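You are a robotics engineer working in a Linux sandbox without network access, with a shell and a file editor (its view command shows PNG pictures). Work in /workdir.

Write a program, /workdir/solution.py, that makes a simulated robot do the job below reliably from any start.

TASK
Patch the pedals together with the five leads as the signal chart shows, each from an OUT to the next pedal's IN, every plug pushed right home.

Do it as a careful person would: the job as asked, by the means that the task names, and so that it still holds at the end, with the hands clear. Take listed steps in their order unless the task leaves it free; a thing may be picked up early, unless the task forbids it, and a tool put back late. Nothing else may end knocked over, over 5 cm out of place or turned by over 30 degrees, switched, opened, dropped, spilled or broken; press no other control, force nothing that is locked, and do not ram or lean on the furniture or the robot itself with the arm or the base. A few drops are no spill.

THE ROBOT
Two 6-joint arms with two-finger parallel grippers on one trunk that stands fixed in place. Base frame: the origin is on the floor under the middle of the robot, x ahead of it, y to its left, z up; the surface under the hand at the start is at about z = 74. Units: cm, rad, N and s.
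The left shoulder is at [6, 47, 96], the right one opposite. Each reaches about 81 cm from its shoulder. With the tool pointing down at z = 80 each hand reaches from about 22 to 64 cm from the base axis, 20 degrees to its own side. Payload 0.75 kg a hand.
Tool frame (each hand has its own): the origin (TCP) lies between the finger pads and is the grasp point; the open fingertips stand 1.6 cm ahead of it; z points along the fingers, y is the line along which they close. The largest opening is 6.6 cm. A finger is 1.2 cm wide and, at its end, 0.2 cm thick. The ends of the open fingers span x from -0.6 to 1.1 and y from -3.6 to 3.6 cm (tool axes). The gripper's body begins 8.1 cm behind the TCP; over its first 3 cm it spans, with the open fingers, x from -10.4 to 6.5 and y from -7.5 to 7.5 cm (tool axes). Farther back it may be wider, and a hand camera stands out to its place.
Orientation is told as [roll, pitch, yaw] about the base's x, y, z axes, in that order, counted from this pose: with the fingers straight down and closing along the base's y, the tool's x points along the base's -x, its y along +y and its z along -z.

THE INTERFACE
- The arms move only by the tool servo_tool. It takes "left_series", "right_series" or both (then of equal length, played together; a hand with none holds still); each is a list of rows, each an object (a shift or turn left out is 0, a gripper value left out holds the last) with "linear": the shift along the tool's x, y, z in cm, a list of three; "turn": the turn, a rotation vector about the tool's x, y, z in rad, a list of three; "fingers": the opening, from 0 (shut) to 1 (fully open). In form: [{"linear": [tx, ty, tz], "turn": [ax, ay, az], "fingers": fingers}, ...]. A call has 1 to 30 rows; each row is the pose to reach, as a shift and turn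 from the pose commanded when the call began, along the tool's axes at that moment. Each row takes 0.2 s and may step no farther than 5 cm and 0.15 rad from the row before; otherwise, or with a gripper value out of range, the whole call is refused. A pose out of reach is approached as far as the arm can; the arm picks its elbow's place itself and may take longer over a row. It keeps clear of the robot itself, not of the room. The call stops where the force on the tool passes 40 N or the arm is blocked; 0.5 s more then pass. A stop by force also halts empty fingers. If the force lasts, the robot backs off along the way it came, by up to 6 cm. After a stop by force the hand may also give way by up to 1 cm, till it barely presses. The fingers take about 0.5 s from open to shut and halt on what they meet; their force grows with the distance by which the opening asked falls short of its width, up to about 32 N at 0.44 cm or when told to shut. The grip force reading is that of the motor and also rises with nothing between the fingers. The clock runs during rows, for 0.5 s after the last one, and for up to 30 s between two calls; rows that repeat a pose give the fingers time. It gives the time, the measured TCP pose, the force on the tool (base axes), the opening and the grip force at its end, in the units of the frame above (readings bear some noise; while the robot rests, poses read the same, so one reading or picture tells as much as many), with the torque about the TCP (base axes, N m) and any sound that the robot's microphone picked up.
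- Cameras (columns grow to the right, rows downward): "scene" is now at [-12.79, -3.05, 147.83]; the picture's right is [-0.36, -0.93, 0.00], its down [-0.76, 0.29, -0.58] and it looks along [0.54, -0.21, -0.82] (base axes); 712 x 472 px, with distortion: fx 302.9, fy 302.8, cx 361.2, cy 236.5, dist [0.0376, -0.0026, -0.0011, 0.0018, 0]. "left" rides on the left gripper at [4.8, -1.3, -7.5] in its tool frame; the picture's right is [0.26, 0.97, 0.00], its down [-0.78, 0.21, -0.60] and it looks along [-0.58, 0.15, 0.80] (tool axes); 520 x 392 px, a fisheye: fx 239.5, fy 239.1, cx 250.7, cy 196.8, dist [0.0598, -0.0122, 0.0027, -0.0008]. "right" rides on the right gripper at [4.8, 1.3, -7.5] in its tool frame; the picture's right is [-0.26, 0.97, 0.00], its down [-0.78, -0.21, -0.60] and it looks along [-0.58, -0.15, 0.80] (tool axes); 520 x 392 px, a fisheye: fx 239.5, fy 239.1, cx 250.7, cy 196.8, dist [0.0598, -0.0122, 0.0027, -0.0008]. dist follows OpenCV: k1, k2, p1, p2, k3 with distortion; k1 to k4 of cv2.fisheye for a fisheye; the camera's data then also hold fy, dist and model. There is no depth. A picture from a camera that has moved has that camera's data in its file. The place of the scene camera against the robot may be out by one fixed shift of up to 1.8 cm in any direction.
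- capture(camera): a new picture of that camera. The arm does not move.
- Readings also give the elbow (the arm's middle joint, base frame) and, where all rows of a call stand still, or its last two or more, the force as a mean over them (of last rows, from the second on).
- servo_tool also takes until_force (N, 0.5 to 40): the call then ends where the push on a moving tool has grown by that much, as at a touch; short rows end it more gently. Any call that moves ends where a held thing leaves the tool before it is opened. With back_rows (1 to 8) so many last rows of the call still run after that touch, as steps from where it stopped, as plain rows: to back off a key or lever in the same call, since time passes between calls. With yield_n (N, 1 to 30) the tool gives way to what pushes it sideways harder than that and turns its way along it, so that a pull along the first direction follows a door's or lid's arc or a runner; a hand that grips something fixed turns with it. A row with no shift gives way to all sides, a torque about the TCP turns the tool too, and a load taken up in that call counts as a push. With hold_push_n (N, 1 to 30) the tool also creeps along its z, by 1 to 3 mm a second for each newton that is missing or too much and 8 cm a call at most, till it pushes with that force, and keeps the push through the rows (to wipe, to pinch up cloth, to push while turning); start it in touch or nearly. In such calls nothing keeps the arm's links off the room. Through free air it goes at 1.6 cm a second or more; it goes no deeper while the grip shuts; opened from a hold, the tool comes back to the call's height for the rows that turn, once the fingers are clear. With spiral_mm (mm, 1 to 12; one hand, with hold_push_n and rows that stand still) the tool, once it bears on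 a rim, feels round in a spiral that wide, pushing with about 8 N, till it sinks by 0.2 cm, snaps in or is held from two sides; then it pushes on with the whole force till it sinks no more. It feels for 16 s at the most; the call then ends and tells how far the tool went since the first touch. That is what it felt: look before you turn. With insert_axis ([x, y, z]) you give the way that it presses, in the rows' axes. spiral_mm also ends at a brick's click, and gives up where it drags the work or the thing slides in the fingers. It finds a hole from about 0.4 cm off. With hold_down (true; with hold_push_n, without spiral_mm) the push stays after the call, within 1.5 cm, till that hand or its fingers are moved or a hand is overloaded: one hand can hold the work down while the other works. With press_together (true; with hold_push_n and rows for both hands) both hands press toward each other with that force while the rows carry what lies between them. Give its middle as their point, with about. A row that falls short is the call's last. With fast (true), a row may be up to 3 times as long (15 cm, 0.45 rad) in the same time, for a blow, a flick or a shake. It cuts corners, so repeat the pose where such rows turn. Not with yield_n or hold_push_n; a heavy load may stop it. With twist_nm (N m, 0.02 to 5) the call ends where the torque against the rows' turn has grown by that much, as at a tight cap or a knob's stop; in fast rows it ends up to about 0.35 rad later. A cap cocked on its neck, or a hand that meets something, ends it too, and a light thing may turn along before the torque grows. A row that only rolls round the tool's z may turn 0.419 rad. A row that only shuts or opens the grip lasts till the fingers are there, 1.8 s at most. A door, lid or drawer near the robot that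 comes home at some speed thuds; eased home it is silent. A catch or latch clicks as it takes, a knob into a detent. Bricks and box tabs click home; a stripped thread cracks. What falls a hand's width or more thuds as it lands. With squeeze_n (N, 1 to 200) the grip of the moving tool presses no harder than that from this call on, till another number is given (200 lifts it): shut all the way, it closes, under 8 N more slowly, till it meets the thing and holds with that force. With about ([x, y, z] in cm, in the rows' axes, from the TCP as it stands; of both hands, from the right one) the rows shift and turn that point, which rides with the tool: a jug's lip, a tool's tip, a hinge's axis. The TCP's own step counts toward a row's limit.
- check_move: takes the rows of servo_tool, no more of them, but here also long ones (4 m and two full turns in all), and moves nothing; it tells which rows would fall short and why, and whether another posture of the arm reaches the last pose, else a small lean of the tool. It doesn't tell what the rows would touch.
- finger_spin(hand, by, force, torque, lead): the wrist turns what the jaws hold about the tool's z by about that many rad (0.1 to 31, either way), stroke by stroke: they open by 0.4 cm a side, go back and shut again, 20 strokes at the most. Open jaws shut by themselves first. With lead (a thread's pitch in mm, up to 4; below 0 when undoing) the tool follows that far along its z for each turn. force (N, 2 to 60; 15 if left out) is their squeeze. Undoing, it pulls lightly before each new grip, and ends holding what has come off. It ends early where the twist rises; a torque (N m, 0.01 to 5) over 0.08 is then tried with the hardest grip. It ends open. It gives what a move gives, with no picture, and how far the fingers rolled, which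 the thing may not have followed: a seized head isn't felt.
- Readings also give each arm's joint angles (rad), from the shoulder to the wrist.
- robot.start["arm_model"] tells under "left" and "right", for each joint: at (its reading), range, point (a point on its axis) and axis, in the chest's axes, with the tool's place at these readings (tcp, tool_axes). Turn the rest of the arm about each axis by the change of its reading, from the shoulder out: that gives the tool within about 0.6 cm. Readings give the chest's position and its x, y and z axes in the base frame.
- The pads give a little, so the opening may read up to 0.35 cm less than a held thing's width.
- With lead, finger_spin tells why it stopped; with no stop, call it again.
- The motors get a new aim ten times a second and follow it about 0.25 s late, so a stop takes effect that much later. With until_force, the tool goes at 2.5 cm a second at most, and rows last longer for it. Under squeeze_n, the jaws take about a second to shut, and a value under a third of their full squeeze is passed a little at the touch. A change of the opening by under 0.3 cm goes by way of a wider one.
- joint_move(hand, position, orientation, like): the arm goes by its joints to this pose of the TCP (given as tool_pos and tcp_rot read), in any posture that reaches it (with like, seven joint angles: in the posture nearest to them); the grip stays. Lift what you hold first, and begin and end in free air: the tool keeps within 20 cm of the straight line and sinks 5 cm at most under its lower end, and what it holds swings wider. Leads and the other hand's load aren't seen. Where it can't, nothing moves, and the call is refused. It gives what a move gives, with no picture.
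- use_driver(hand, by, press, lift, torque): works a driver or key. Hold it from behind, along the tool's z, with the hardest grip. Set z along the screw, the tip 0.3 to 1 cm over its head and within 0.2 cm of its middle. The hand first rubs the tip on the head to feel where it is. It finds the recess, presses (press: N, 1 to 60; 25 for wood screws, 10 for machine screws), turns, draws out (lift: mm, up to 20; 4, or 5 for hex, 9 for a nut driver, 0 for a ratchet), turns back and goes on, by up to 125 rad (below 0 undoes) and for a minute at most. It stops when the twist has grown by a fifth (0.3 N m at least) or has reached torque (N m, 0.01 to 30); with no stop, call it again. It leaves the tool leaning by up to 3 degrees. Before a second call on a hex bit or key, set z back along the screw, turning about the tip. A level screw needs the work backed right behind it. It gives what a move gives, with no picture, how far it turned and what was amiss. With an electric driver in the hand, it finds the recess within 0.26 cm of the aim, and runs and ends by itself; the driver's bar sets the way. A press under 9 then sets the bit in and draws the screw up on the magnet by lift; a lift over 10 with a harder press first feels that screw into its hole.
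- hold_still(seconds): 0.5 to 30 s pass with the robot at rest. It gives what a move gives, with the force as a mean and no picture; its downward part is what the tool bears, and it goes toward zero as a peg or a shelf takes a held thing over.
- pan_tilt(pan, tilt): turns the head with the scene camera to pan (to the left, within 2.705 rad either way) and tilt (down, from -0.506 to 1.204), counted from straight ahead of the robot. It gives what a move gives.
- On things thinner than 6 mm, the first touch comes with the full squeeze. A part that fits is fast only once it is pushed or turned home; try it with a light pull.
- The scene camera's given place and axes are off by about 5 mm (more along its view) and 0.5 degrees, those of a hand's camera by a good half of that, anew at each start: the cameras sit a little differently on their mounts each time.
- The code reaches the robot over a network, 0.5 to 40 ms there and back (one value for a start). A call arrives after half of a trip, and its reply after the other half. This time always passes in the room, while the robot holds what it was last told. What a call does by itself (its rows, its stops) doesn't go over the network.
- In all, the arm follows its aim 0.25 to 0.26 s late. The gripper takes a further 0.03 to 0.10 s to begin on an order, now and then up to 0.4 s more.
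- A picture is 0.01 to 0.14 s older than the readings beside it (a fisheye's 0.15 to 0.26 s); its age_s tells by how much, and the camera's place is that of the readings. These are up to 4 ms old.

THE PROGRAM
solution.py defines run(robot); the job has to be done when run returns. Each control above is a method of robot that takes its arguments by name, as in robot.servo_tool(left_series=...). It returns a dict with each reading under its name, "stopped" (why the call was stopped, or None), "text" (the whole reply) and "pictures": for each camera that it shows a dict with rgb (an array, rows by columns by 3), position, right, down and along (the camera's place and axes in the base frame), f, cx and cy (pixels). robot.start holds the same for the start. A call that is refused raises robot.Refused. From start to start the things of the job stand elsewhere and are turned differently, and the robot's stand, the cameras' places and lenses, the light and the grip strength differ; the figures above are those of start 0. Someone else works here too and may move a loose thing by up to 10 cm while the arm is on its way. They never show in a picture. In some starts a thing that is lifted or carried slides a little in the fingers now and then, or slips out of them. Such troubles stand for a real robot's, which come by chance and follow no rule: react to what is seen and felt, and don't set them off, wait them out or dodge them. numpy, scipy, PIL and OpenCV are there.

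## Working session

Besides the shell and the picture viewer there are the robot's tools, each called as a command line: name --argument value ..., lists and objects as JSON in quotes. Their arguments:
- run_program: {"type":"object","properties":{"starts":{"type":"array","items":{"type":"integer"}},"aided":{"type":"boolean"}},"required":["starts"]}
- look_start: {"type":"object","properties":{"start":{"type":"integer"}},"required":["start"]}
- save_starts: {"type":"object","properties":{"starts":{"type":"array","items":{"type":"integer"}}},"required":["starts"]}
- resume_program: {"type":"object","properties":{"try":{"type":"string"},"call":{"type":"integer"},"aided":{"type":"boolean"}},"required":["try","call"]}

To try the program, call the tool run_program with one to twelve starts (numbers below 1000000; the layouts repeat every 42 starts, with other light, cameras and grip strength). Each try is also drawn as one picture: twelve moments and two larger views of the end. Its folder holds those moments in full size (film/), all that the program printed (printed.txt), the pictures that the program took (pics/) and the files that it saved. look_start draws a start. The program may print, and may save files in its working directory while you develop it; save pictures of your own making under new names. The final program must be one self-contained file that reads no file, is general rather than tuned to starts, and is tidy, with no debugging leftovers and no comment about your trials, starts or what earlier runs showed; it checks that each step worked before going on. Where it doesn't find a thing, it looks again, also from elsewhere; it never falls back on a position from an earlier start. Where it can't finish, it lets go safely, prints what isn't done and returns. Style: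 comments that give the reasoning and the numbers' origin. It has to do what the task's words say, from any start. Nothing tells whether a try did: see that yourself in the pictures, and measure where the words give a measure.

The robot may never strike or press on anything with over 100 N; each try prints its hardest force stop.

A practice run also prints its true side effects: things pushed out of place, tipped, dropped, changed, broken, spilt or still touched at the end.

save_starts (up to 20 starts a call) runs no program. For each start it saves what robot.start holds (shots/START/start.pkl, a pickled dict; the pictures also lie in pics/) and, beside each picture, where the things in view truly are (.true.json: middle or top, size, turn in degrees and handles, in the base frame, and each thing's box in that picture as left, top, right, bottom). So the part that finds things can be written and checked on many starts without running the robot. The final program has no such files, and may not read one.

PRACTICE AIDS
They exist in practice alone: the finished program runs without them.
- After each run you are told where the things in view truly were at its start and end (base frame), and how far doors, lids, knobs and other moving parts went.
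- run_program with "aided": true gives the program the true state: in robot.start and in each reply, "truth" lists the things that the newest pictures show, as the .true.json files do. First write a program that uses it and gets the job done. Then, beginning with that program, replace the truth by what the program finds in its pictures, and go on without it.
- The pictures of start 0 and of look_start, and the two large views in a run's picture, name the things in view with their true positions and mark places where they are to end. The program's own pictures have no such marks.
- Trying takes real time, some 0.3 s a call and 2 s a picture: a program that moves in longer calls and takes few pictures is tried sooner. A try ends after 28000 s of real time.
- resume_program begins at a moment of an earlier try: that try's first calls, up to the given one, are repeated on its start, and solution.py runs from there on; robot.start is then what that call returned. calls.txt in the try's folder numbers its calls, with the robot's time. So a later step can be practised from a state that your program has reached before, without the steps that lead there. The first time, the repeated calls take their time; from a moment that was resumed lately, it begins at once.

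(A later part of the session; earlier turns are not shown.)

```bash
cd /workdir && cat src/e_job.py | head -420
```

```text
# ---------------------------------------------------------------- the job

class Grip:
    """A plug in a hand: its middle and its axis in tool axes, and the tool's pitch against that axis."""

    def __init__(self, arm, lead, pose, pitch, view):
        place, axes = arm.pose()
        self.arm, self.lead, self.pitch = arm, lead, pitch
        self.middle, self.axis = (pose[:3] - place) @ axes, ahead(pose[3]) @ axes
        # It is known again by a drawing, which has the table behind it, and by this view, which needs none.
        points, drawn = plug_template(view.eye, pose, lead, .1)
        seen = view.sample(laid(pose, points))[0]
        own = (np.linalg.norm(drawn - tint(WOOD), axis=1) > .05) & (seen[:, 3] > .9) & (points[:, 0] > -5)
        self.looks = [(points, drawn), (points[own], seen[own, :3])]

    @property
    def tip(self):
        return self.middle + TIP * self.axis

    def pose(self):
        place, axes = self.arm.pose()
        axis = axes @ self.axis
        return np.r_[place + axes @ self.middle, np.arctan2(axis[1], axis[0])]

    def tool_for(self, pose, roll=0.):
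        """The tool's pose that puts the plug level at this pose."""
        axes = attitude(self.pitch, pose[3], roll)
        axes = turned(np.cross(axes @ self.axis, ahead(pose[3]))) @ axes
        return pose[:3] - axes @ self.middle, axes


class Job:
    def __init__(self, robot):
        self.robot, self.reply = robot, robot.start
        self.arms = [Arm(self, 'left'), Arm(self, 'right')]
        self.head_error, self.ready = 0., False
        self.board, self.links, self.first_sight = None, [], None
        self.grip = None
        self.plugs = {}  # lead: poses of its loose plugs, as last seen
        self.seated = {}  # jack: the lead whose plug was seen in it
        self.setbacks = 0  # steps that have failed since the last plug went in
        self.tangled = set()  # the leads that have been seen to cross another
        self.misses = []  # (lead, pose, place on the barrel or None if no plug was there) of picks that failed

    def call(self, name, **arguments):
        reply = getattr(self.robot, name)(**arguments)
        if 'left_tool_pos' in reply:
            self.reply = reply
        return reply

    def look(self, arm, tag=''):
        view = arm.view(self.call('capture', camera=arm.name)['pictures'][arm.name])
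        note(tag=tag, eye=view.eye, axes=view.axes, board=self.board.pose, pose=arm.pose(), mask=np.packbits(view.image[..., 3] > 0), grip=self.grip and self.grip.pose())  #D
        return view

    def overview(self):
        view = View(self.call('capture', camera='scene')['pictures']['scene'])
        view.eye[2] -= self.head_error
        note(tag='scene', eye=view.eye, axes=view.axes)  #D
        return view

    def park(self, *arms):
        """Straight up out of the cables, then aside, out of the head camera's view."""
        for arm in arms or self.arms:
            place, axes = arm.pose()
            goal = np.array([33., 44 * arm.side, 100])
            if np.linalg.norm(place - goal) > 4:
                arm.go(goal, attitude(0), via=[(np.r_[place[:2], max(place[2], 90)], axes)], speed=4.5)

    def viewpoint(self, arm, back, left, up, pitch_deg, swing_deg=0, roll_deg=0):
        place = laid(self.board.pose, np.array([[-back, left, up]]))[0, 0]
        pitch, swing, roll = np.radians([pitch_deg, swing_deg * arm.side, roll_deg * arm.side])
        return place, attitude(pitch, self.board.pose[3] + swing, roll)

    def arm_near(self, left):
        """The arm for a place this far left of the board's middle, with the other one out of its way."""
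        near, far = self.arms if laid(self.board.pose, np.array([[-8, left, 0]]))[0, 0, 1] > 0 else self.arms[::-1]
        self.park(far)
        return near

    # ------------------------------------------------------------ getting ready

    def read_room(self):
        for pan, tilt in ((0, .9), (.15, .75), (-.15, .75), (0, 1.05)):
            self.call('pan_tilt', pan=pan, tilt=tilt)
            view = self.overview()
            board, score = find_board(view)
            chain = read_chart(view, board) if score > .5 else None
            if chain:
                # The pedals' known spacing gives the head camera's true height over the table.
                error = board.pose[2] - TABLE_Z - JACK_HEIGHT
                self.head_error += error
                view.eye[2] -= error
                board.pose[2] -= error
                order = [board.pedals.index(name) for name in chain]
                self.board, self.links = board, [(2 * a + 1, 2 * b) for a, b in zip(order, order[1:])]
                self.first_sight = view, board
                return
        raise Trouble('the pedals and their chart could not be made out')

    def calibrate(self, arm):
        """Find the camera against the fingers, then the arm against the jacks from three sides."""
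        for pitch in (0, .3, -.25):
            if pitch:
                arm.go(arm.pose()[0], attitude(pitch))
            views, openings = [], []
            for opening in (1.2, FULL_OPENING):
                arm.fingers(opening)
                views.append(View(self.call('capture', camera=arm.name)['pictures'][arm.name]))
                views[-1].eye, views[-1].axes = arm.mount
                openings.append(arm.get('opening'))
            shift = camera_shift(views, openings)
            if shift is not None:
                arm.camera_shift = shift
                break
        sightings = []
        for back, left, *rest in ((8, 16, 10, 35), (13, 2, 12, 35, -10, -15), (8, 10.5, 4.5, 20, 0, -10)):
            arm.go(*self.viewpoint(arm, back, left * arm.side, *rest), speed=4)
            view = self.look(arm, 'cal')
            rings = find_jacks(view, self.board, 2.5 if sightings else 6)
            if len(rings) < 2:
                break
            sightings.append((view, np.array([self.board.jack(jack) for jack in rings]),
                              np.array([pixel for pixel, _ in rings.values()])))
            miss = arm.calibrate(sightings)
        self.park(arm)
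        if len(sightings) < 3 or miss > 1.5:
            raise Trouble(f'the {arm.name} hand did not see the jacks where the head did')
        say('calibrated', arm.name, np.degrees(arm.joint_error), arm.base_error, arm.camera_shift, miss)  #D

    def prepare(self):
        self.park()
        self.read_room()
        for arm in self.arms:
            self.calibrate(arm)
        before = self.board
        self.find_board_again()
        if np.linalg.norm(self.board.corners() - before.corners(), axis=1).max() > .4:
            raise Trouble('the board moved while the arms were calibrated on it')
        self.ready = True

    # ------------------------------------------------------------ finding things

    def find_board_again(self):
        self.park()
        view = self.overview()
        for reach in (1.5, 13.5):
            board, score = follow_board(view, self.board, *self.first_sight, reach)
            if score > (.85 if reach < 2 else .6):
                self.board = board
                say('board', round(score, 2), board.pose - self.first_sight[1].pose, truth('pedalboard'))  #D
                return view
        raise Trouble('the board is not to be seen')

    def convincing(self, score, bar):
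        """Whether a match passes. The longer nothing has worked, the fainter a match is worth a try."""
        return score > bar - .03 * min(self.setbacks, 5)

    def missed(self, lead, pose):
        """The places on the barrel of the picks that failed on this plug; None where it was not there at all."""
        return [place for name, where, place in self.misses
                if name == lead and np.linalg.norm(where[:3] - pose[:3]) < 2.5]

    def hide_fixtures(self, view):
        view.hide_long(self.board.corners(.3))
        view.hide_long(grid((8, PLATFORM[1, 0]), PLATFORM[:, 1], [PLATFORM[1, 2]]))
        for jack in self.seated:
            view.hide(plug_corners(self.board.plug(jack))[0])

    def loose_plugs(self, view, low, high):
        """The plugs that this picture shows loose on the table between two corners: {lead: poses}."""
        self.hide_fixtures(view)
        ends = {lead: [self.board.plug(jack) for jack in self.seated if self.seated[jack] == lead] for lead in LEADS}
        found = []
        for lead in LEADS:
            for pose, score in find_plugs(view, lead, low, high) if len(ends[lead]) < 2 else ():
                # A cable across a plug spoils its match, so what was seen before counts too.
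                score += .12 * any(np.linalg.norm(old[:3] - pose[:3]) < 1 for old in self.plugs.get(lead, ()))
                found.append((score - .25 * self.missed(lead, pose).count(None), lead, pose))
        plugs, taken = {}, []
        for score, lead, pose in sorted(found, key=lambda match: -match[0]):
            barrel = pose[:2] - 1.8 * ahead(pose[3])[:2]
            if (self.convincing(score, .6) and len(ends[lead]) < 2
                    and all(np.linalg.norm(barrel - other) > 1.1 for other in taken)
                    and all(np.linalg.norm(pose[:3] - end[:3]) < LEAD_LENGTH for end in ends[lead])):
                plugs.setdefault(lead, []).append(pose)
                ends[lead].append(pose)
                taken += list(body(pose))  # its metal could pass for a white plug
                say('  seen', lead, pose, round(score, 2))  #D
            taken.append(barrel)
        return plugs

    def survey(self):
        view = self.find_board_again()
        x, y = self.board.pose[:2]
        self.plugs = self.loose_plugs(view, (PLATFORM[1, 0] - 1, y - 56), (x + BOARD_DEPTH + 2, y + 56))

    def look_at(self, spot, tag):
        """A picture of a spot of the table from 24 cm, clear of the fingers and if possible from in front."""
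        choices = []
        for arm, pitch, roll in itertools.product(self.arms, span(-.45, .15, .2), (0, .2, .4)):
            axes = attitude(pitch, 0, -arm.side * roll)
            place = np.r_[spot, TABLE_Z] - axes @ (arm.mount[0] + (-7, 0, 23))
            cost = arm.strain(place, axes, 54) + self.crowding(place, axes) + 4 * (pitch + .45) ** 2 + 6 * roll ** 2
            choices.append((cost, arm, place, axes))
        _, arm, place, axes = min(choices, key=lambda choice: choice[0])
        self.park(*(other for other in self.arms if other is not arm))
        arm.go(place, axes, speed=4, opening=FULL_OPENING)
        return self.look(arm, tag)

    def find_crossings(self):
        """Where loose leads lie across each other. Which is on top only shows in a hand's picture."""
        found = []
        for pair in itertools.combinations([lead for lead in self.plugs if len(self.plugs[lead]) == 2], 2):
            first, second = (outline(self.plugs[lead]) for lead in pair)
            near = np.linalg.norm(first[:, None] - second, axis=-1) < 2
            if near.any():
                points = np.vstack([first[near.any(1)], second[near.any(0)]])
                spot = (points.min(0) + points.max(0)) / 2
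                view = self.look_at(spot, 'cross')
                self.hide_fixtures(view)
                found += [(upper, lower, point) for upper, lower, point in crossings(view, pair, spot)
                          if all(np.linalg.norm(cable(self.plugs[lead]) - point, axis=1).min() < 3.2 for lead in pair)]
                say('CROSS', pair, [(u, p.round(1)) for u, l, p in found if {u, l} == {*pair}])  #D
        self.tangled.update(lead for crossing in found for lead in crossing[:2])
        self.park()
        return found

    def search(self, leads, near):
        """Look for a plug of one of these leads with the hands' cameras, beginning at this much to the left."""
        places = grid((-8, -19), near + span(-28, 28, 14) if len(leads) == 1 else span(-42, 42, 14), [0])
        for place in sorted(places, key=lambda place: abs(place[1] - near) - place[0] / 2):
            spot = np.clip(laid(self.board.pose, place[None])[0, 0, :2], (PLATFORM[1, 0] + 5, -50), (60, 50))
            plugs = self.loose_plugs(self.look_at(spot, 'search'), spot - 11, spot + 11)
            say('SEARCH', place, list(plugs))  #D
            found = {lead: plugs[lead] for lead in leads if lead in plugs}
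            if found:
                self.park()
                self.plugs.update(found)
                return
        self.misses.clear()
        raise Trouble(f"no loose {' or '.join(leads)} plug is to be seen")

    def sight_board(self, view, reach, filled=()):
        """Put the board where this hand's picture shows it; returns the jacks that were made out."""
        filled, shown = {*self.seated, *filled}, view.image[..., 3].copy()
        for jack in filled:
            view.hide(plug_corners(self.board.plug(jack))[0])
        jacks = find_jacks(view, self.board, reach, filled)
        view.image[..., 3] = shown
        if jacks:
            before = self.board  #D
            self.board = fit_board(view, self.board, jacks)
            say('  rings', [k for k in jacks if k not in filled], [k for k in jacks if k in filled], 'moved', self.board.pose - before.pose)  #D
        return jacks

    # ------------------------------------------------------------ taking up and laying down

    def crowding(self, place, axes):
        """A cost for the hand coming near the platform, the board or a seated plug."""
        points = place + HAND @ axes.T
        local, half = self.board.local(points), BOARD_LENGTH / 2
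        gaps = [clearance(points, *PLATFORM) - .7,
                clearance(local, (-.3, -half, -5), (BOARD_DEPTH, half, 3.2)),
                clearance(local, (1.2, -half, -5), (BOARD_DEPTH, half, 4.5))]
        gaps += [clearance(local - (0, self.board.offset(jack), 0), (-4.5, -.65, -.65), (0, .65, .65))
                 for jack in self.seated]
        return 8 * np.sum(np.maximum(.7 - np.array(gaps), 0) ** 2)

    def lean_at_plug(self, arm, pose, pitch):
        """The best roll for gripping a plug on the table at this pitch: (cost, roll)."""
        def cost(roll):
            axes = attitude(pitch, pose[3], roll)
            place = grip_place(pose, axes)
            return arm.strain(place, axes, 53) + self.crowding(place, axes) + 60 * roll ** 2

        return min((cost(roll), roll) for roll in (0, .15, -.15, .3, -.3))

    def lean_at_jack(self, arm, jack, pitch):
        """The best roll at a jack: (cost, roll). Rolling toward its own shoulder spares the arm's reach."""
        def cost(roll):
            axes = attitude(pitch, self.board.pose[3], roll)
            return arm.strain(grip_place(self.board.plug(jack), axes), axes, 50) + 10 * roll ** 2

        return min((cost(roll), roll) for roll in -arm.side * np.radians((0, 10, 20, 30)))

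    def choose(self, *leans):
        """The arm and pitch that suit all of some places best: (cost, arm, pitch, a roll for each place)."""
        choices = []
        for arm, pitch in itertools.product(self.arms, np.radians((-17, -10, -3, 4, 11, 18, 25, 32))):
            costs, rolls = zip(*(lean(arm, where, pitch) for lean, where in leans))
            choices.append((sum(costs) + 25 * (pitch - .3) ** 2, arm, pitch, *rolls))
        say('choose', [(float(round(c[0], 1)), c[1].name, np.degrees(c[2:]).round()) for c in sorted(choices, key=lambda c: c[0])[:1]])  #D
        return min(choices, key=lambda choice: choice[0])

    def take_hold(self, arm, lead, pose, pitch):
        """Shut the fingers on the plug between them, and see where along it they hold."""
        arm.fingers(0)
        if not arm.holding():
            raise Trouble(f"the fingers shut to {arm.get('opening')} cm on the {lead} plug")
        place, axes = arm.pose()
        axis = np.cross(axes[:, 1], UP)  # the pads have squared the plug
        pose = np.r_[pose[:3], np.arctan2(axis[1], axis[0])]
        pose[:3] -= leftward(pose[3]) * ((pose[:3] - place) @ axes[:, 1]) / (leftward(pose[3]) @ axes[:, 1])
        view = self.look(arm, 'held ' + lead)
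        change, score = match_bent(only_lead(view, lead, behind(pose)), pose, [plug_template(view.eye, pose, lead, .1)],
                                   grid(span(-.8, .8, .2), [0], [0], [0]), (.1, .06, .015, 0))
        say('  held', arm.get('opening'), change, round(score, 2), truth(lead + ' plug'))  #D
        if not self.convincing(score, .45):
            raise Trouble(f'what the fingers hold does not look like the {lead} plug')
        pose[:3] += change[0] * ahead(pose[3]) + change[1] * leftward(pose[3])
        self.grip = Grip(arm, lead, pose, pitch, view)

    def pick(self, arm, lead, pose, pitch, roll):
        """Grip a plug that lies on the table. Returns whether it lay flat and free, as a true grip needs."""
        def over(height, opening=3., along=GRIP):
            axes = attitude(pitch, pose[3], roll)
            return grip_place(pose, axes, opening, along) + height * UP, axes

        def find(tag, *search):
            view = self.look(arm, tag + ' ' + lead)
            self.hide_fixtures(view)
            return view, *match_plug(only_lead(view, lead, behind(pose)), lead, pose, *search)

        failed = self.missed(lead, pose)
        self.misses.append((lead, pose, None))
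        place, axes = over(7.5)
        if arm.strain(*over(0), 54) >= 100:
            raise Trouble(f'the {lead} plug lies out of reach')
        arm.go(place, axes, via=[(np.r_[place[:2], 90], axes)], speed=4, opening=3)
        _, pose, score = find('hover', 2.4, .3, .3, .12)
        say('  hover', pose, round(score, 2))  #D
        if not self.convincing(score, .58):
            raise Trouble(f'the {lead} plug is not where it seemed to be')
        self.misses[-1] = lead, pose, np.nan
        # Shut fingers slip past any cable that hangs over the plug, and push it aside as they open.
        arm.play([arm.command] * 3, .1)
        arm.go(*over(1.7), via=[over(6)], speed=2)
        arm.fingers(3)
        view, pose, score = find('low', .8, .15, .25, .1)
        if not self.convincing(score, .52):
            raise Trouble(f'the {lead} plug moved as the fingers came near')
        along, opening, in_the_way = free_grip(view, pose, failed)
        say('  low', pose, round(score, 2), 'grip', along, opening, round(in_the_way, 2))  #D
        self.misses[-1] = lead, pose, along
        arm.go(*over(1.5, opening, along), opening=opening, speed=.5)
        # The table is felt as the hand staying behind. Where it is not expected, a small lag may be mere friction.
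        usual = min(arm.touches, default=.4)
        for height in np.r_[1, np.arange(usual + .4, -1, -.3)]:
            place, axes = over(height, opening, along)
            arm.go(place, axes, speed=.4, free=False)
            lag = arm.pose()[0][2] - place[2]
            if lag > (.17 if arm.touches and height + lag < usual + .2 else .45):
                break
        arm.relax()
        height += arm.pose()[0][2] - place[2]
        say('  touch %.2f usual %.2f' % (height, usual))  #D
        if height > usual + .9:
            raise Trouble(f'something kept the fingers from the {lead} plug')
        self.take_hold(arm, lead, pose, pitch)
        self.misses.pop()
        arm.touches.append(height)
        return height < usual + .35

    def carry(self, *move, **options):
        self.grip.arm.go(*move, **options)
        if not self.grip.arm.holding():
            raise Trouble(f'the {self.grip.lead} plug slipped out of the fingers')

    def way_out(self, height):
        """Poses that bring the held plug from where it is to this height, in front of the board."""
        (place, axes), via = self.grip.arm.pose(), []
        if self.seated and self.board.local(place)[0] > -18:
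            # Backward first, so that the shaft comes out from under whatever hangs over it.
            for length in (4.5, 2.5):
                back = place + .7 * UP - length * (axes @ self.grip.axis)
                if self.crowding(back, axes) <= self.crowding(place, axes):
                    via, place = [(place + .7 * UP, axes), (back, axes)], back
                    break
        via.append((np.r_[place[:2], max(height, place[2])], axes))
        beyond = self.board.local(place)[0] + 8
        return via + [(via[-1][0] - beyond * ahead(self.board.pose[3]), axes)] * int(beyond > 0)

    def hoist(self, jack, side):
        """Draw the held lead up out of the others till it hangs free, and let it down on one side of its jack."""
        grip, arm, spot = self.grip, self.grip.arm, self.board.plug(jack, -9, 9.5 * side)

        def over(pose, height):
            leans = [(roll, grip.tool_for(np.r_[pose[:2], height, pose[3]], -arm.side * roll)) for roll in span(0, .9, .15)]
            return min(leans, key=lambda lean: arm.strain(*lean[1], 54) + 5 * lean[0] ** 2)[1]

        via, top = self.way_out(83), TABLE_Z + LEAD_LENGTH
        start = np.r_[via[-1][0], grip.pose()[3]]
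        self.carry(*over(start, top), via=via + [over(start, 92), over(start, 102)], speed=2)
        self.overview()  #D
        self.carry(*over(spot, top), speed=2)
        self.overview()  #D
        self.carry(*over(spot, 85), via=[over(spot, 102), over(spot, 92)], speed=2)
        self.overview()  #D

    def lay_down(self, jack):
        """Lay the held plug on a free spot of the table, toward its jack, to be gripped afresh."""
        grip, board, now = self.grip, self.board, self.grip.pose()
        others = [(outline(poses), 3.5) for lead, poses in self.plugs.items() if lead != grip.lead]
        others += [(outline([board.plug(end) for end in link]), 4) for link in self.links
                   if all(end in self.seated for end in link)]
        tied = [board.offset(end) for end, lead in self.seated.items() if lead == grip.lead]
        spots = []
        for depth, left in grid(span(-16, -8, 2), board.local(now[:3])[1] + span(-18, 18, 1.5)):
            pose = np.r_[laid(board.pose, np.array([[depth, left, 0]]))[0, 0, :2], TABLE_Z + PLUG_RADIUS, board.pose[3]]
            cost = .003 * (left - board.offset(jack)) ** 2 + .003 * np.sum((pose[:2] - now[:2]) ** 2)
            for end in tied:
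                pose[3] += splay(left - end)
                cost += .3 * max(abs(abs(left - end) - 11) - 3, 0) ** 2
            spots.append((cost + sum(hindrance(points, pose, room) for points, room in others), pose))
        spots.sort(key=lambda spot: spot[0])
        leans = [(self.lean_at_plug(grip.arm, pose, grip.pitch), cost, pose) for cost, pose in spots[:40]]
        (_, roll), _, pose = min(leans, key=lambda lean: lean[0][0] + lean[1])
```

```bash
cd /workdir && cat src/e_job.py | tail -n +421; cat dev/harness.py
```

```text
        place, axes = grip.tool_for(pose, roll)
        say('LAY DOWN', grip.lead, pose)  #D
        self.carry(place + 1.2 * UP, axes, via=self.way_out(83) + [(np.r_[place[:2], 83], axes)], speed=2)
        grip.arm.go(place + .2 * UP, axes, speed=.5, free=False)

    def let_go(self, arm):
        arm.fingers(2.5)
        self.grip = None

    # ------------------------------------------------------------ plugging in

    def look_past(self, tag):
        """A picture by the hand that holds a plug, with that plug masked, after seeing how it sits by now."""
        grip = self.grip
        view, pose = self.look(grip.arm, tag + ' ' + grip.lead), grip.pose()
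        stayed, slid = (match_bent(view, pose, grip.looks, starts, (.1, .04, 0, .03)) for starts in
                        (np.zeros(4), grid(span(-1.6, 1.6, .2), [0], [0], span(-.3, .3, .1))))
        (slide, _, _, nod), score = slid if slid[1] > stayed[1] + .08 else stayed  # a ring can pass for the tip
        say('  in hand %.2f nod %.2f score %.2f' % (slide, nod, score), 'SLID' * bool(abs(slide) > .17 or abs(nod) > .045))  #D
        if score < .35 or abs(slide) > .8 or abs(nod) > .25:
            raise Trouble(f'the {grip.lead} plug has slid in the fingers')
        for corners in plug_corners(pose):
            view.hide(corners)
        if abs(slide) > .17 or abs(nod) > .045:  # more than the match is out by
            tilt = nod * UP @ grip.arm.pose()[1]
            grip.middle = grip.middle + slide * grip.axis - GRIP * tilt
            grip.axis = (grip.axis + tilt) / np.hypot(1, nod)
        return view

    def before(self, jack, roll, gap, left=0., up=0.):
        """The tool's pose with the held plug's tip this far from a jack, and so much to its left and above it."""
        return self.grip.tool_for(self.board.plug(jack, -gap, left, up), roll)

    def push(self, jack, roll, left=0., up=0.):
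        """Push along the jack's axis, harder by steps while the plug stalls; returns the depth reached.

        The jack's spring gives at about 10 N and the loose board at little more, so no more is used than it takes.
        """
        grip, arm, way = self.grip, self.grip.arm, ahead(self.board.pose[3])

        def depth_now():
            return (grip.pose()[:3] - self.board.jack(jack)) @ way + TIP

        force, depth, snapped = 0., depth_now(), False
        for _ in range(30):
            step = .15 if snapped else .4 if force or depth < .6 else .6
            place, axes = self.before(jack, roll, -depth - step, left, up)
            reply = arm.press(place, axes, way, force, axes @ grip.tip)
            gain, depth = depth_now() - depth, depth_now()
            say('  push %.0f depth %.2f' % (force, depth), 'off', self.board.local(arm.pose()[0] - place + self.board.pose[:3])[1:], 'rot', np.degrees(turn_of(arm.pose()[1] @ axes.T)).round(1), np.round(arm.get('force')), 'TRUE', true_miss(grip.lead, self.board.offset(jack)))  #D
            if snapped or depth > HOME_DEPTH + .7 or not arm.holding():
                break
            snapped = 'snap' in reply['text']  # one more step then presses it right home
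            # The joints' friction alone reads up to 30 N, so a stop on force only counts as a stall.
            if (gain < .15 or reply['stopped']) and not snapped:
                if force >= (4 if depth < 1 else 18):
                    break
                force += 2
        arm.relax()
        return depth

    def insert(self, jack, roll):
        """Carry the held plug to its jack, find the jack from above and from close by, and push it in."""
        arm = self.grip.arm
        # Lined up, the ring is half behind a finger; it shows between the two from a little aside.
        aside = .8 * (arm.mount[0] + arm.camera_shift)[1]
        via, inward = self.way_out(self.before(jack, roll, 4, 0, 4.5)[0][2]), -np.sign(self.board.offset(jack))
        for gap, left, up in ((4, 0, 4.5), (5, 2.5, 3.5), (8, 6, 4.5)):
            self.carry(*self.before(jack, roll, gap, aside + left * inward, up), via=via, speed=2)
            if self.sight_board(self.look_past('high'), 2.5):
                break
            via = []
        else:
            raise Trouble('the jacks are no longer where they were')
        via = [self.before(jack, roll, 4.5, aside, up) for up in (3, 0)]
        # The jack takes a plug that is 0.2 off. The picture tells the height least well, so that is varied first.
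        for left, up in ((0, 0), (0, .25), (0, -.25), (.25, 0), (-.25, 0)):
            self.carry(*self.before(jack, roll, 3.5, aside), via=via, speed=1.2)
            if jack not in self.sight_board(self.look_past('stage'), .8):
                say('  TARGET RING NOT SEEN')  #D
            for gap in (2, 1.1, .5):
                self.carry(*self.before(jack, roll, gap, left, up), speed=.6)
            say('  aim', left, up, self.board.local(self.grip.pose()[:3] + TIP * ahead(self.grip.pose()[3])) - (0, self.board.offset(jack), 0), 'TRUE', true_miss(self.grip.lead, self.board.offset(jack)))  #D
            if self.push(jack, roll, left, up) > 1.2:
                return
            say('RIM')  #D
            via = [self.before(jack, roll, 2, left, up), self.before(jack, roll, 4.5, aside)]
        self.carry(*via[-1], via=via[:1], speed=1.2)
        raise Trouble(f'the {self.grip.lead} plug does not find {self.board.name(jack)}')

    def depth_of(self, arm, lead, jack, roll):
        """How deep a plug sits in a jack, as seen from above, or None if it is not there."""
        axes = attitude(.3, self.board.pose[3], roll)
        for back, up in ((1.5, 7), (4, 8), (-1, 9)):
            place = grip_place(self.board.plug(jack, HOME_DEPTH - back), axes) + up * UP
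            now, now_axes = arm.pose()
            arm.go(place, axes, via=[(now + max(place[2] - 2 - now[2], 0) * UP, now_axes)], speed=2.5)
            view = self.look(arm, 'seat ' + lead)
            if self.sight_board(view, 1.5, [jack]):
                points, tints = plug_template(view.eye, self.board.plug(jack), lead, .1)
                outside = points[:, 0] < .1
                change, score = match_bent(view, self.board.plug(jack), [(points[outside], tints[outside])],
                                           grid(span(-2.6, .4, .2), [0], [0], [0]), (.1, .05, .02, 0))
                say('  seat', jack, change, round(score, 2), 'TRUE', true_miss(lead, self.board.offset(jack)))  #D
                if score > .5 and abs(change[1]) < .5:
                    return HOME_DEPTH + change[0]
        return None

    def make_sure(self, arm, lead, jack, pitch, roll):
        """See that a plug sits right home; if it stands out, grip it where it is and push again."""
        self.seated.pop(jack, None)
        for _ in range(4):
            depth = self.depth_of(arm, lead, jack, roll)
            if depth is None:
                raise Trouble(f'the {lead} plug is not in {self.board.name(jack)}')
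            if depth > HOME_DEPTH - .15:
                self.seated[jack] = lead
                return
            say('NOT HOME', lead, jack, depth)  #D
            pose = self.board.plug(jack, depth)
            axes = attitude(pitch, pose[3], roll)
            place = grip_place(pose, axes, along=GRIP - .5)
            arm.go(place, axes, via=[(place + 5 * UP, axes)], speed=1.2, opening=2.5)
            self.take_hold(arm, lead, pose, pitch)
            self.push(jack, roll)
            self.let_go(arm)
        self.seated[jack] = lead
        raise Trouble(f'the {lead} plug does not go home in {self.board.name(jack)}')

    def plug_in(self, lead, pose, jack, hoist_to=0):
        """Put a loose plug into a jack. One that is awkward to reach is only moved to a better place."""
        cost, arm, pitch, first_roll, roll = self.choose((self.lean_at_plug, pose), (self.lean_at_jack, jack))
        easier = self.choose((self.lean_at_plug, pose)) if cost > 12 else None
        moving = easier is not None and easier[0] + self.choose((self.lean_at_jack, jack))[0] < cost - 8
        if moving:
            _, arm, pitch, first_roll = easier
        try:
            if not self.pick(arm, lead, pose, pitch, first_roll) or moving:
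                raise Trouble(f'the {lead} plug lay awkwardly')
            if hoist_to:
                self.hoist(jack, hoist_to)
            self.insert(jack, roll)
        except Trouble:
            if self.grip and arm.holding():
                self.lay_down(jack)
            raise
        finally:
            self.let_go(arm)
        self.make_sure(arm, lead, jack, pitch, roll)
        self.setbacks = 0
        say('RESULT', lead, jack)  #D

    def step(self):
        """Put in the second plug of a lead that is half done, or else begin another lead."""
        self.survey()
        for link in self.links:
            for jack, other in (link, link[::-1]):
                if jack not in self.seated and other in self.seated:
                    lead = self.seated[other]
                    if lead not in self.plugs:
                        self.search([lead], (self.board.offset(jack) + self.board.offset(other)) / 2)
                    return self.plug_in(lead, self.plugs[lead][0], jack)
        if not self.plugs:
            self.search([lead for lead in LEADS if lead not in self.seated.values()], 0)
        done = [link for link in self.links if link[0] in self.seated]
        self.plug_in(*plan(self.board, self.links, done, self.plugs, self.find_crossings(), self.tangled,
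                           lambda lead, pose: 2 * len(self.missed(lead, pose))))

    def inspect(self):
        """Look at every plug once more, since later work may have pulled at its lead."""
        self.find_board_again()
        for jack, lead in sorted(self.seated.items()):
            arm = self.arm_near(self.board.offset(jack))
            self.make_sure(arm, lead, jack, .3, self.lean_at_jack(arm, jack, .3)[1])
        self.park()

    def work(self):
        troubles = []
        while len(troubles) < 24 and self.setbacks < 12:
            try:
                if not self.ready:
                    self.prepare()
                elif len(self.seated) < 2 * len(self.links):
                    self.step()
                else:
                    self.inspect()
                    print('All five leads are patched, and every plug was seen right home.')
                    print(len(troubles), 'troubles')  #D
                    return
            except (Trouble, self.robot.Refused) as trouble:
                troubles.append(trouble)
                self.setbacks += 1
                say('TROUBLE', trouble)  #D
        for arm in self.arms:
            with contextlib.suppress(Trouble, self.robot.Refused):
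                self.let_go(arm)
                self.park(arm)
        empty = [self.board.name(jack) for link in self.links for jack in link if jack not in self.seated]
        print(f"Not done: {troubles[-1]}. Jacks without their plug: {', '.join(empty) if self.links else 'all'}.")


def run(robot):
    Job(robot).work()

import pickle as _pk, time as _tm, traceback as _tb
np.set_printoptions(suppress=True,linewidth=300,precision=2)
_LOG=[];_F=[]
def say(*a):
    if not _F:_F.append(open('say.txt','w'))
    print(len(_LOG)-1,*a,file=_F[0],flush=True)
def note(**k): _LOG[-1][2].setdefault('notes',[]).append(_pk.loads(_pk.dumps(k)))
def truth(name):
    for n,k,o in _LOG[::-1]:
        P=[x for x in o.get('truth') or [] if x['name']==name]
        if P: return [(*x['centre'],x.get('yaw',0)+90,x.get('tilt') or 0) for x in P]
def true_miss(lead,y):
    B=truth('pedalboard')[0];a=np.radians(B[3]);J=np.r_[B[:2],78.6]-6*ahead(a)+y*leftward(a)
    P=min(truth(lead+' plug') or [(0,0,0,0,0)],key=lambda x:np.linalg.norm(x[:3]-J+2*ahead(a)));h=wrapped(2*(np.radians(P[3])-a))/2
    tip=P[:3]+3.5*ahead(a+h)+3.5*UP*np.radians(P[4]-90)*TS;d=tip-J
    return 'd %.2f l %.2f v %.2f yaw %.0f tilt %d'%(d@ahead(a),d@leftward(a),d[2],np.degrees(h),P[4])
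TS=-1
def _pack(o):
    o=dict(o)
    if o.get('pictures'): o['pictures']={c:{**{k:v for k,v in p.items() if k!='rgb'},'png':cv2.imencode('.png',p['rgb'])[1]} for c,p in o['pictures'].items()}
    return o
class _Spy:
    def __init__(s,r): s.r=r;s.start=r.start;s.Refused=r.Refused;_LOG.append(('start',{},_pack(r.start)))
    def __getattr__(s,n):
        def f(**k):
            o=getattr(s.r,n)(**k);_LOG.append((n,k,_pack(o)))
            x=[l for l in o['text'].split('\n') if not l.startswith(('left','right','chest','head','time','stops so'))]
            if x and n!='capture': say('     |',' | '.join(x)[:240])
            return o
        return f
_run=run
def run(robot):
    try:_run(_Spy(robot))
    except Exception: say(_tb.format_exc());raise
    finally:_pk.dump(_LOG,open('log.pkl','wb'))
```

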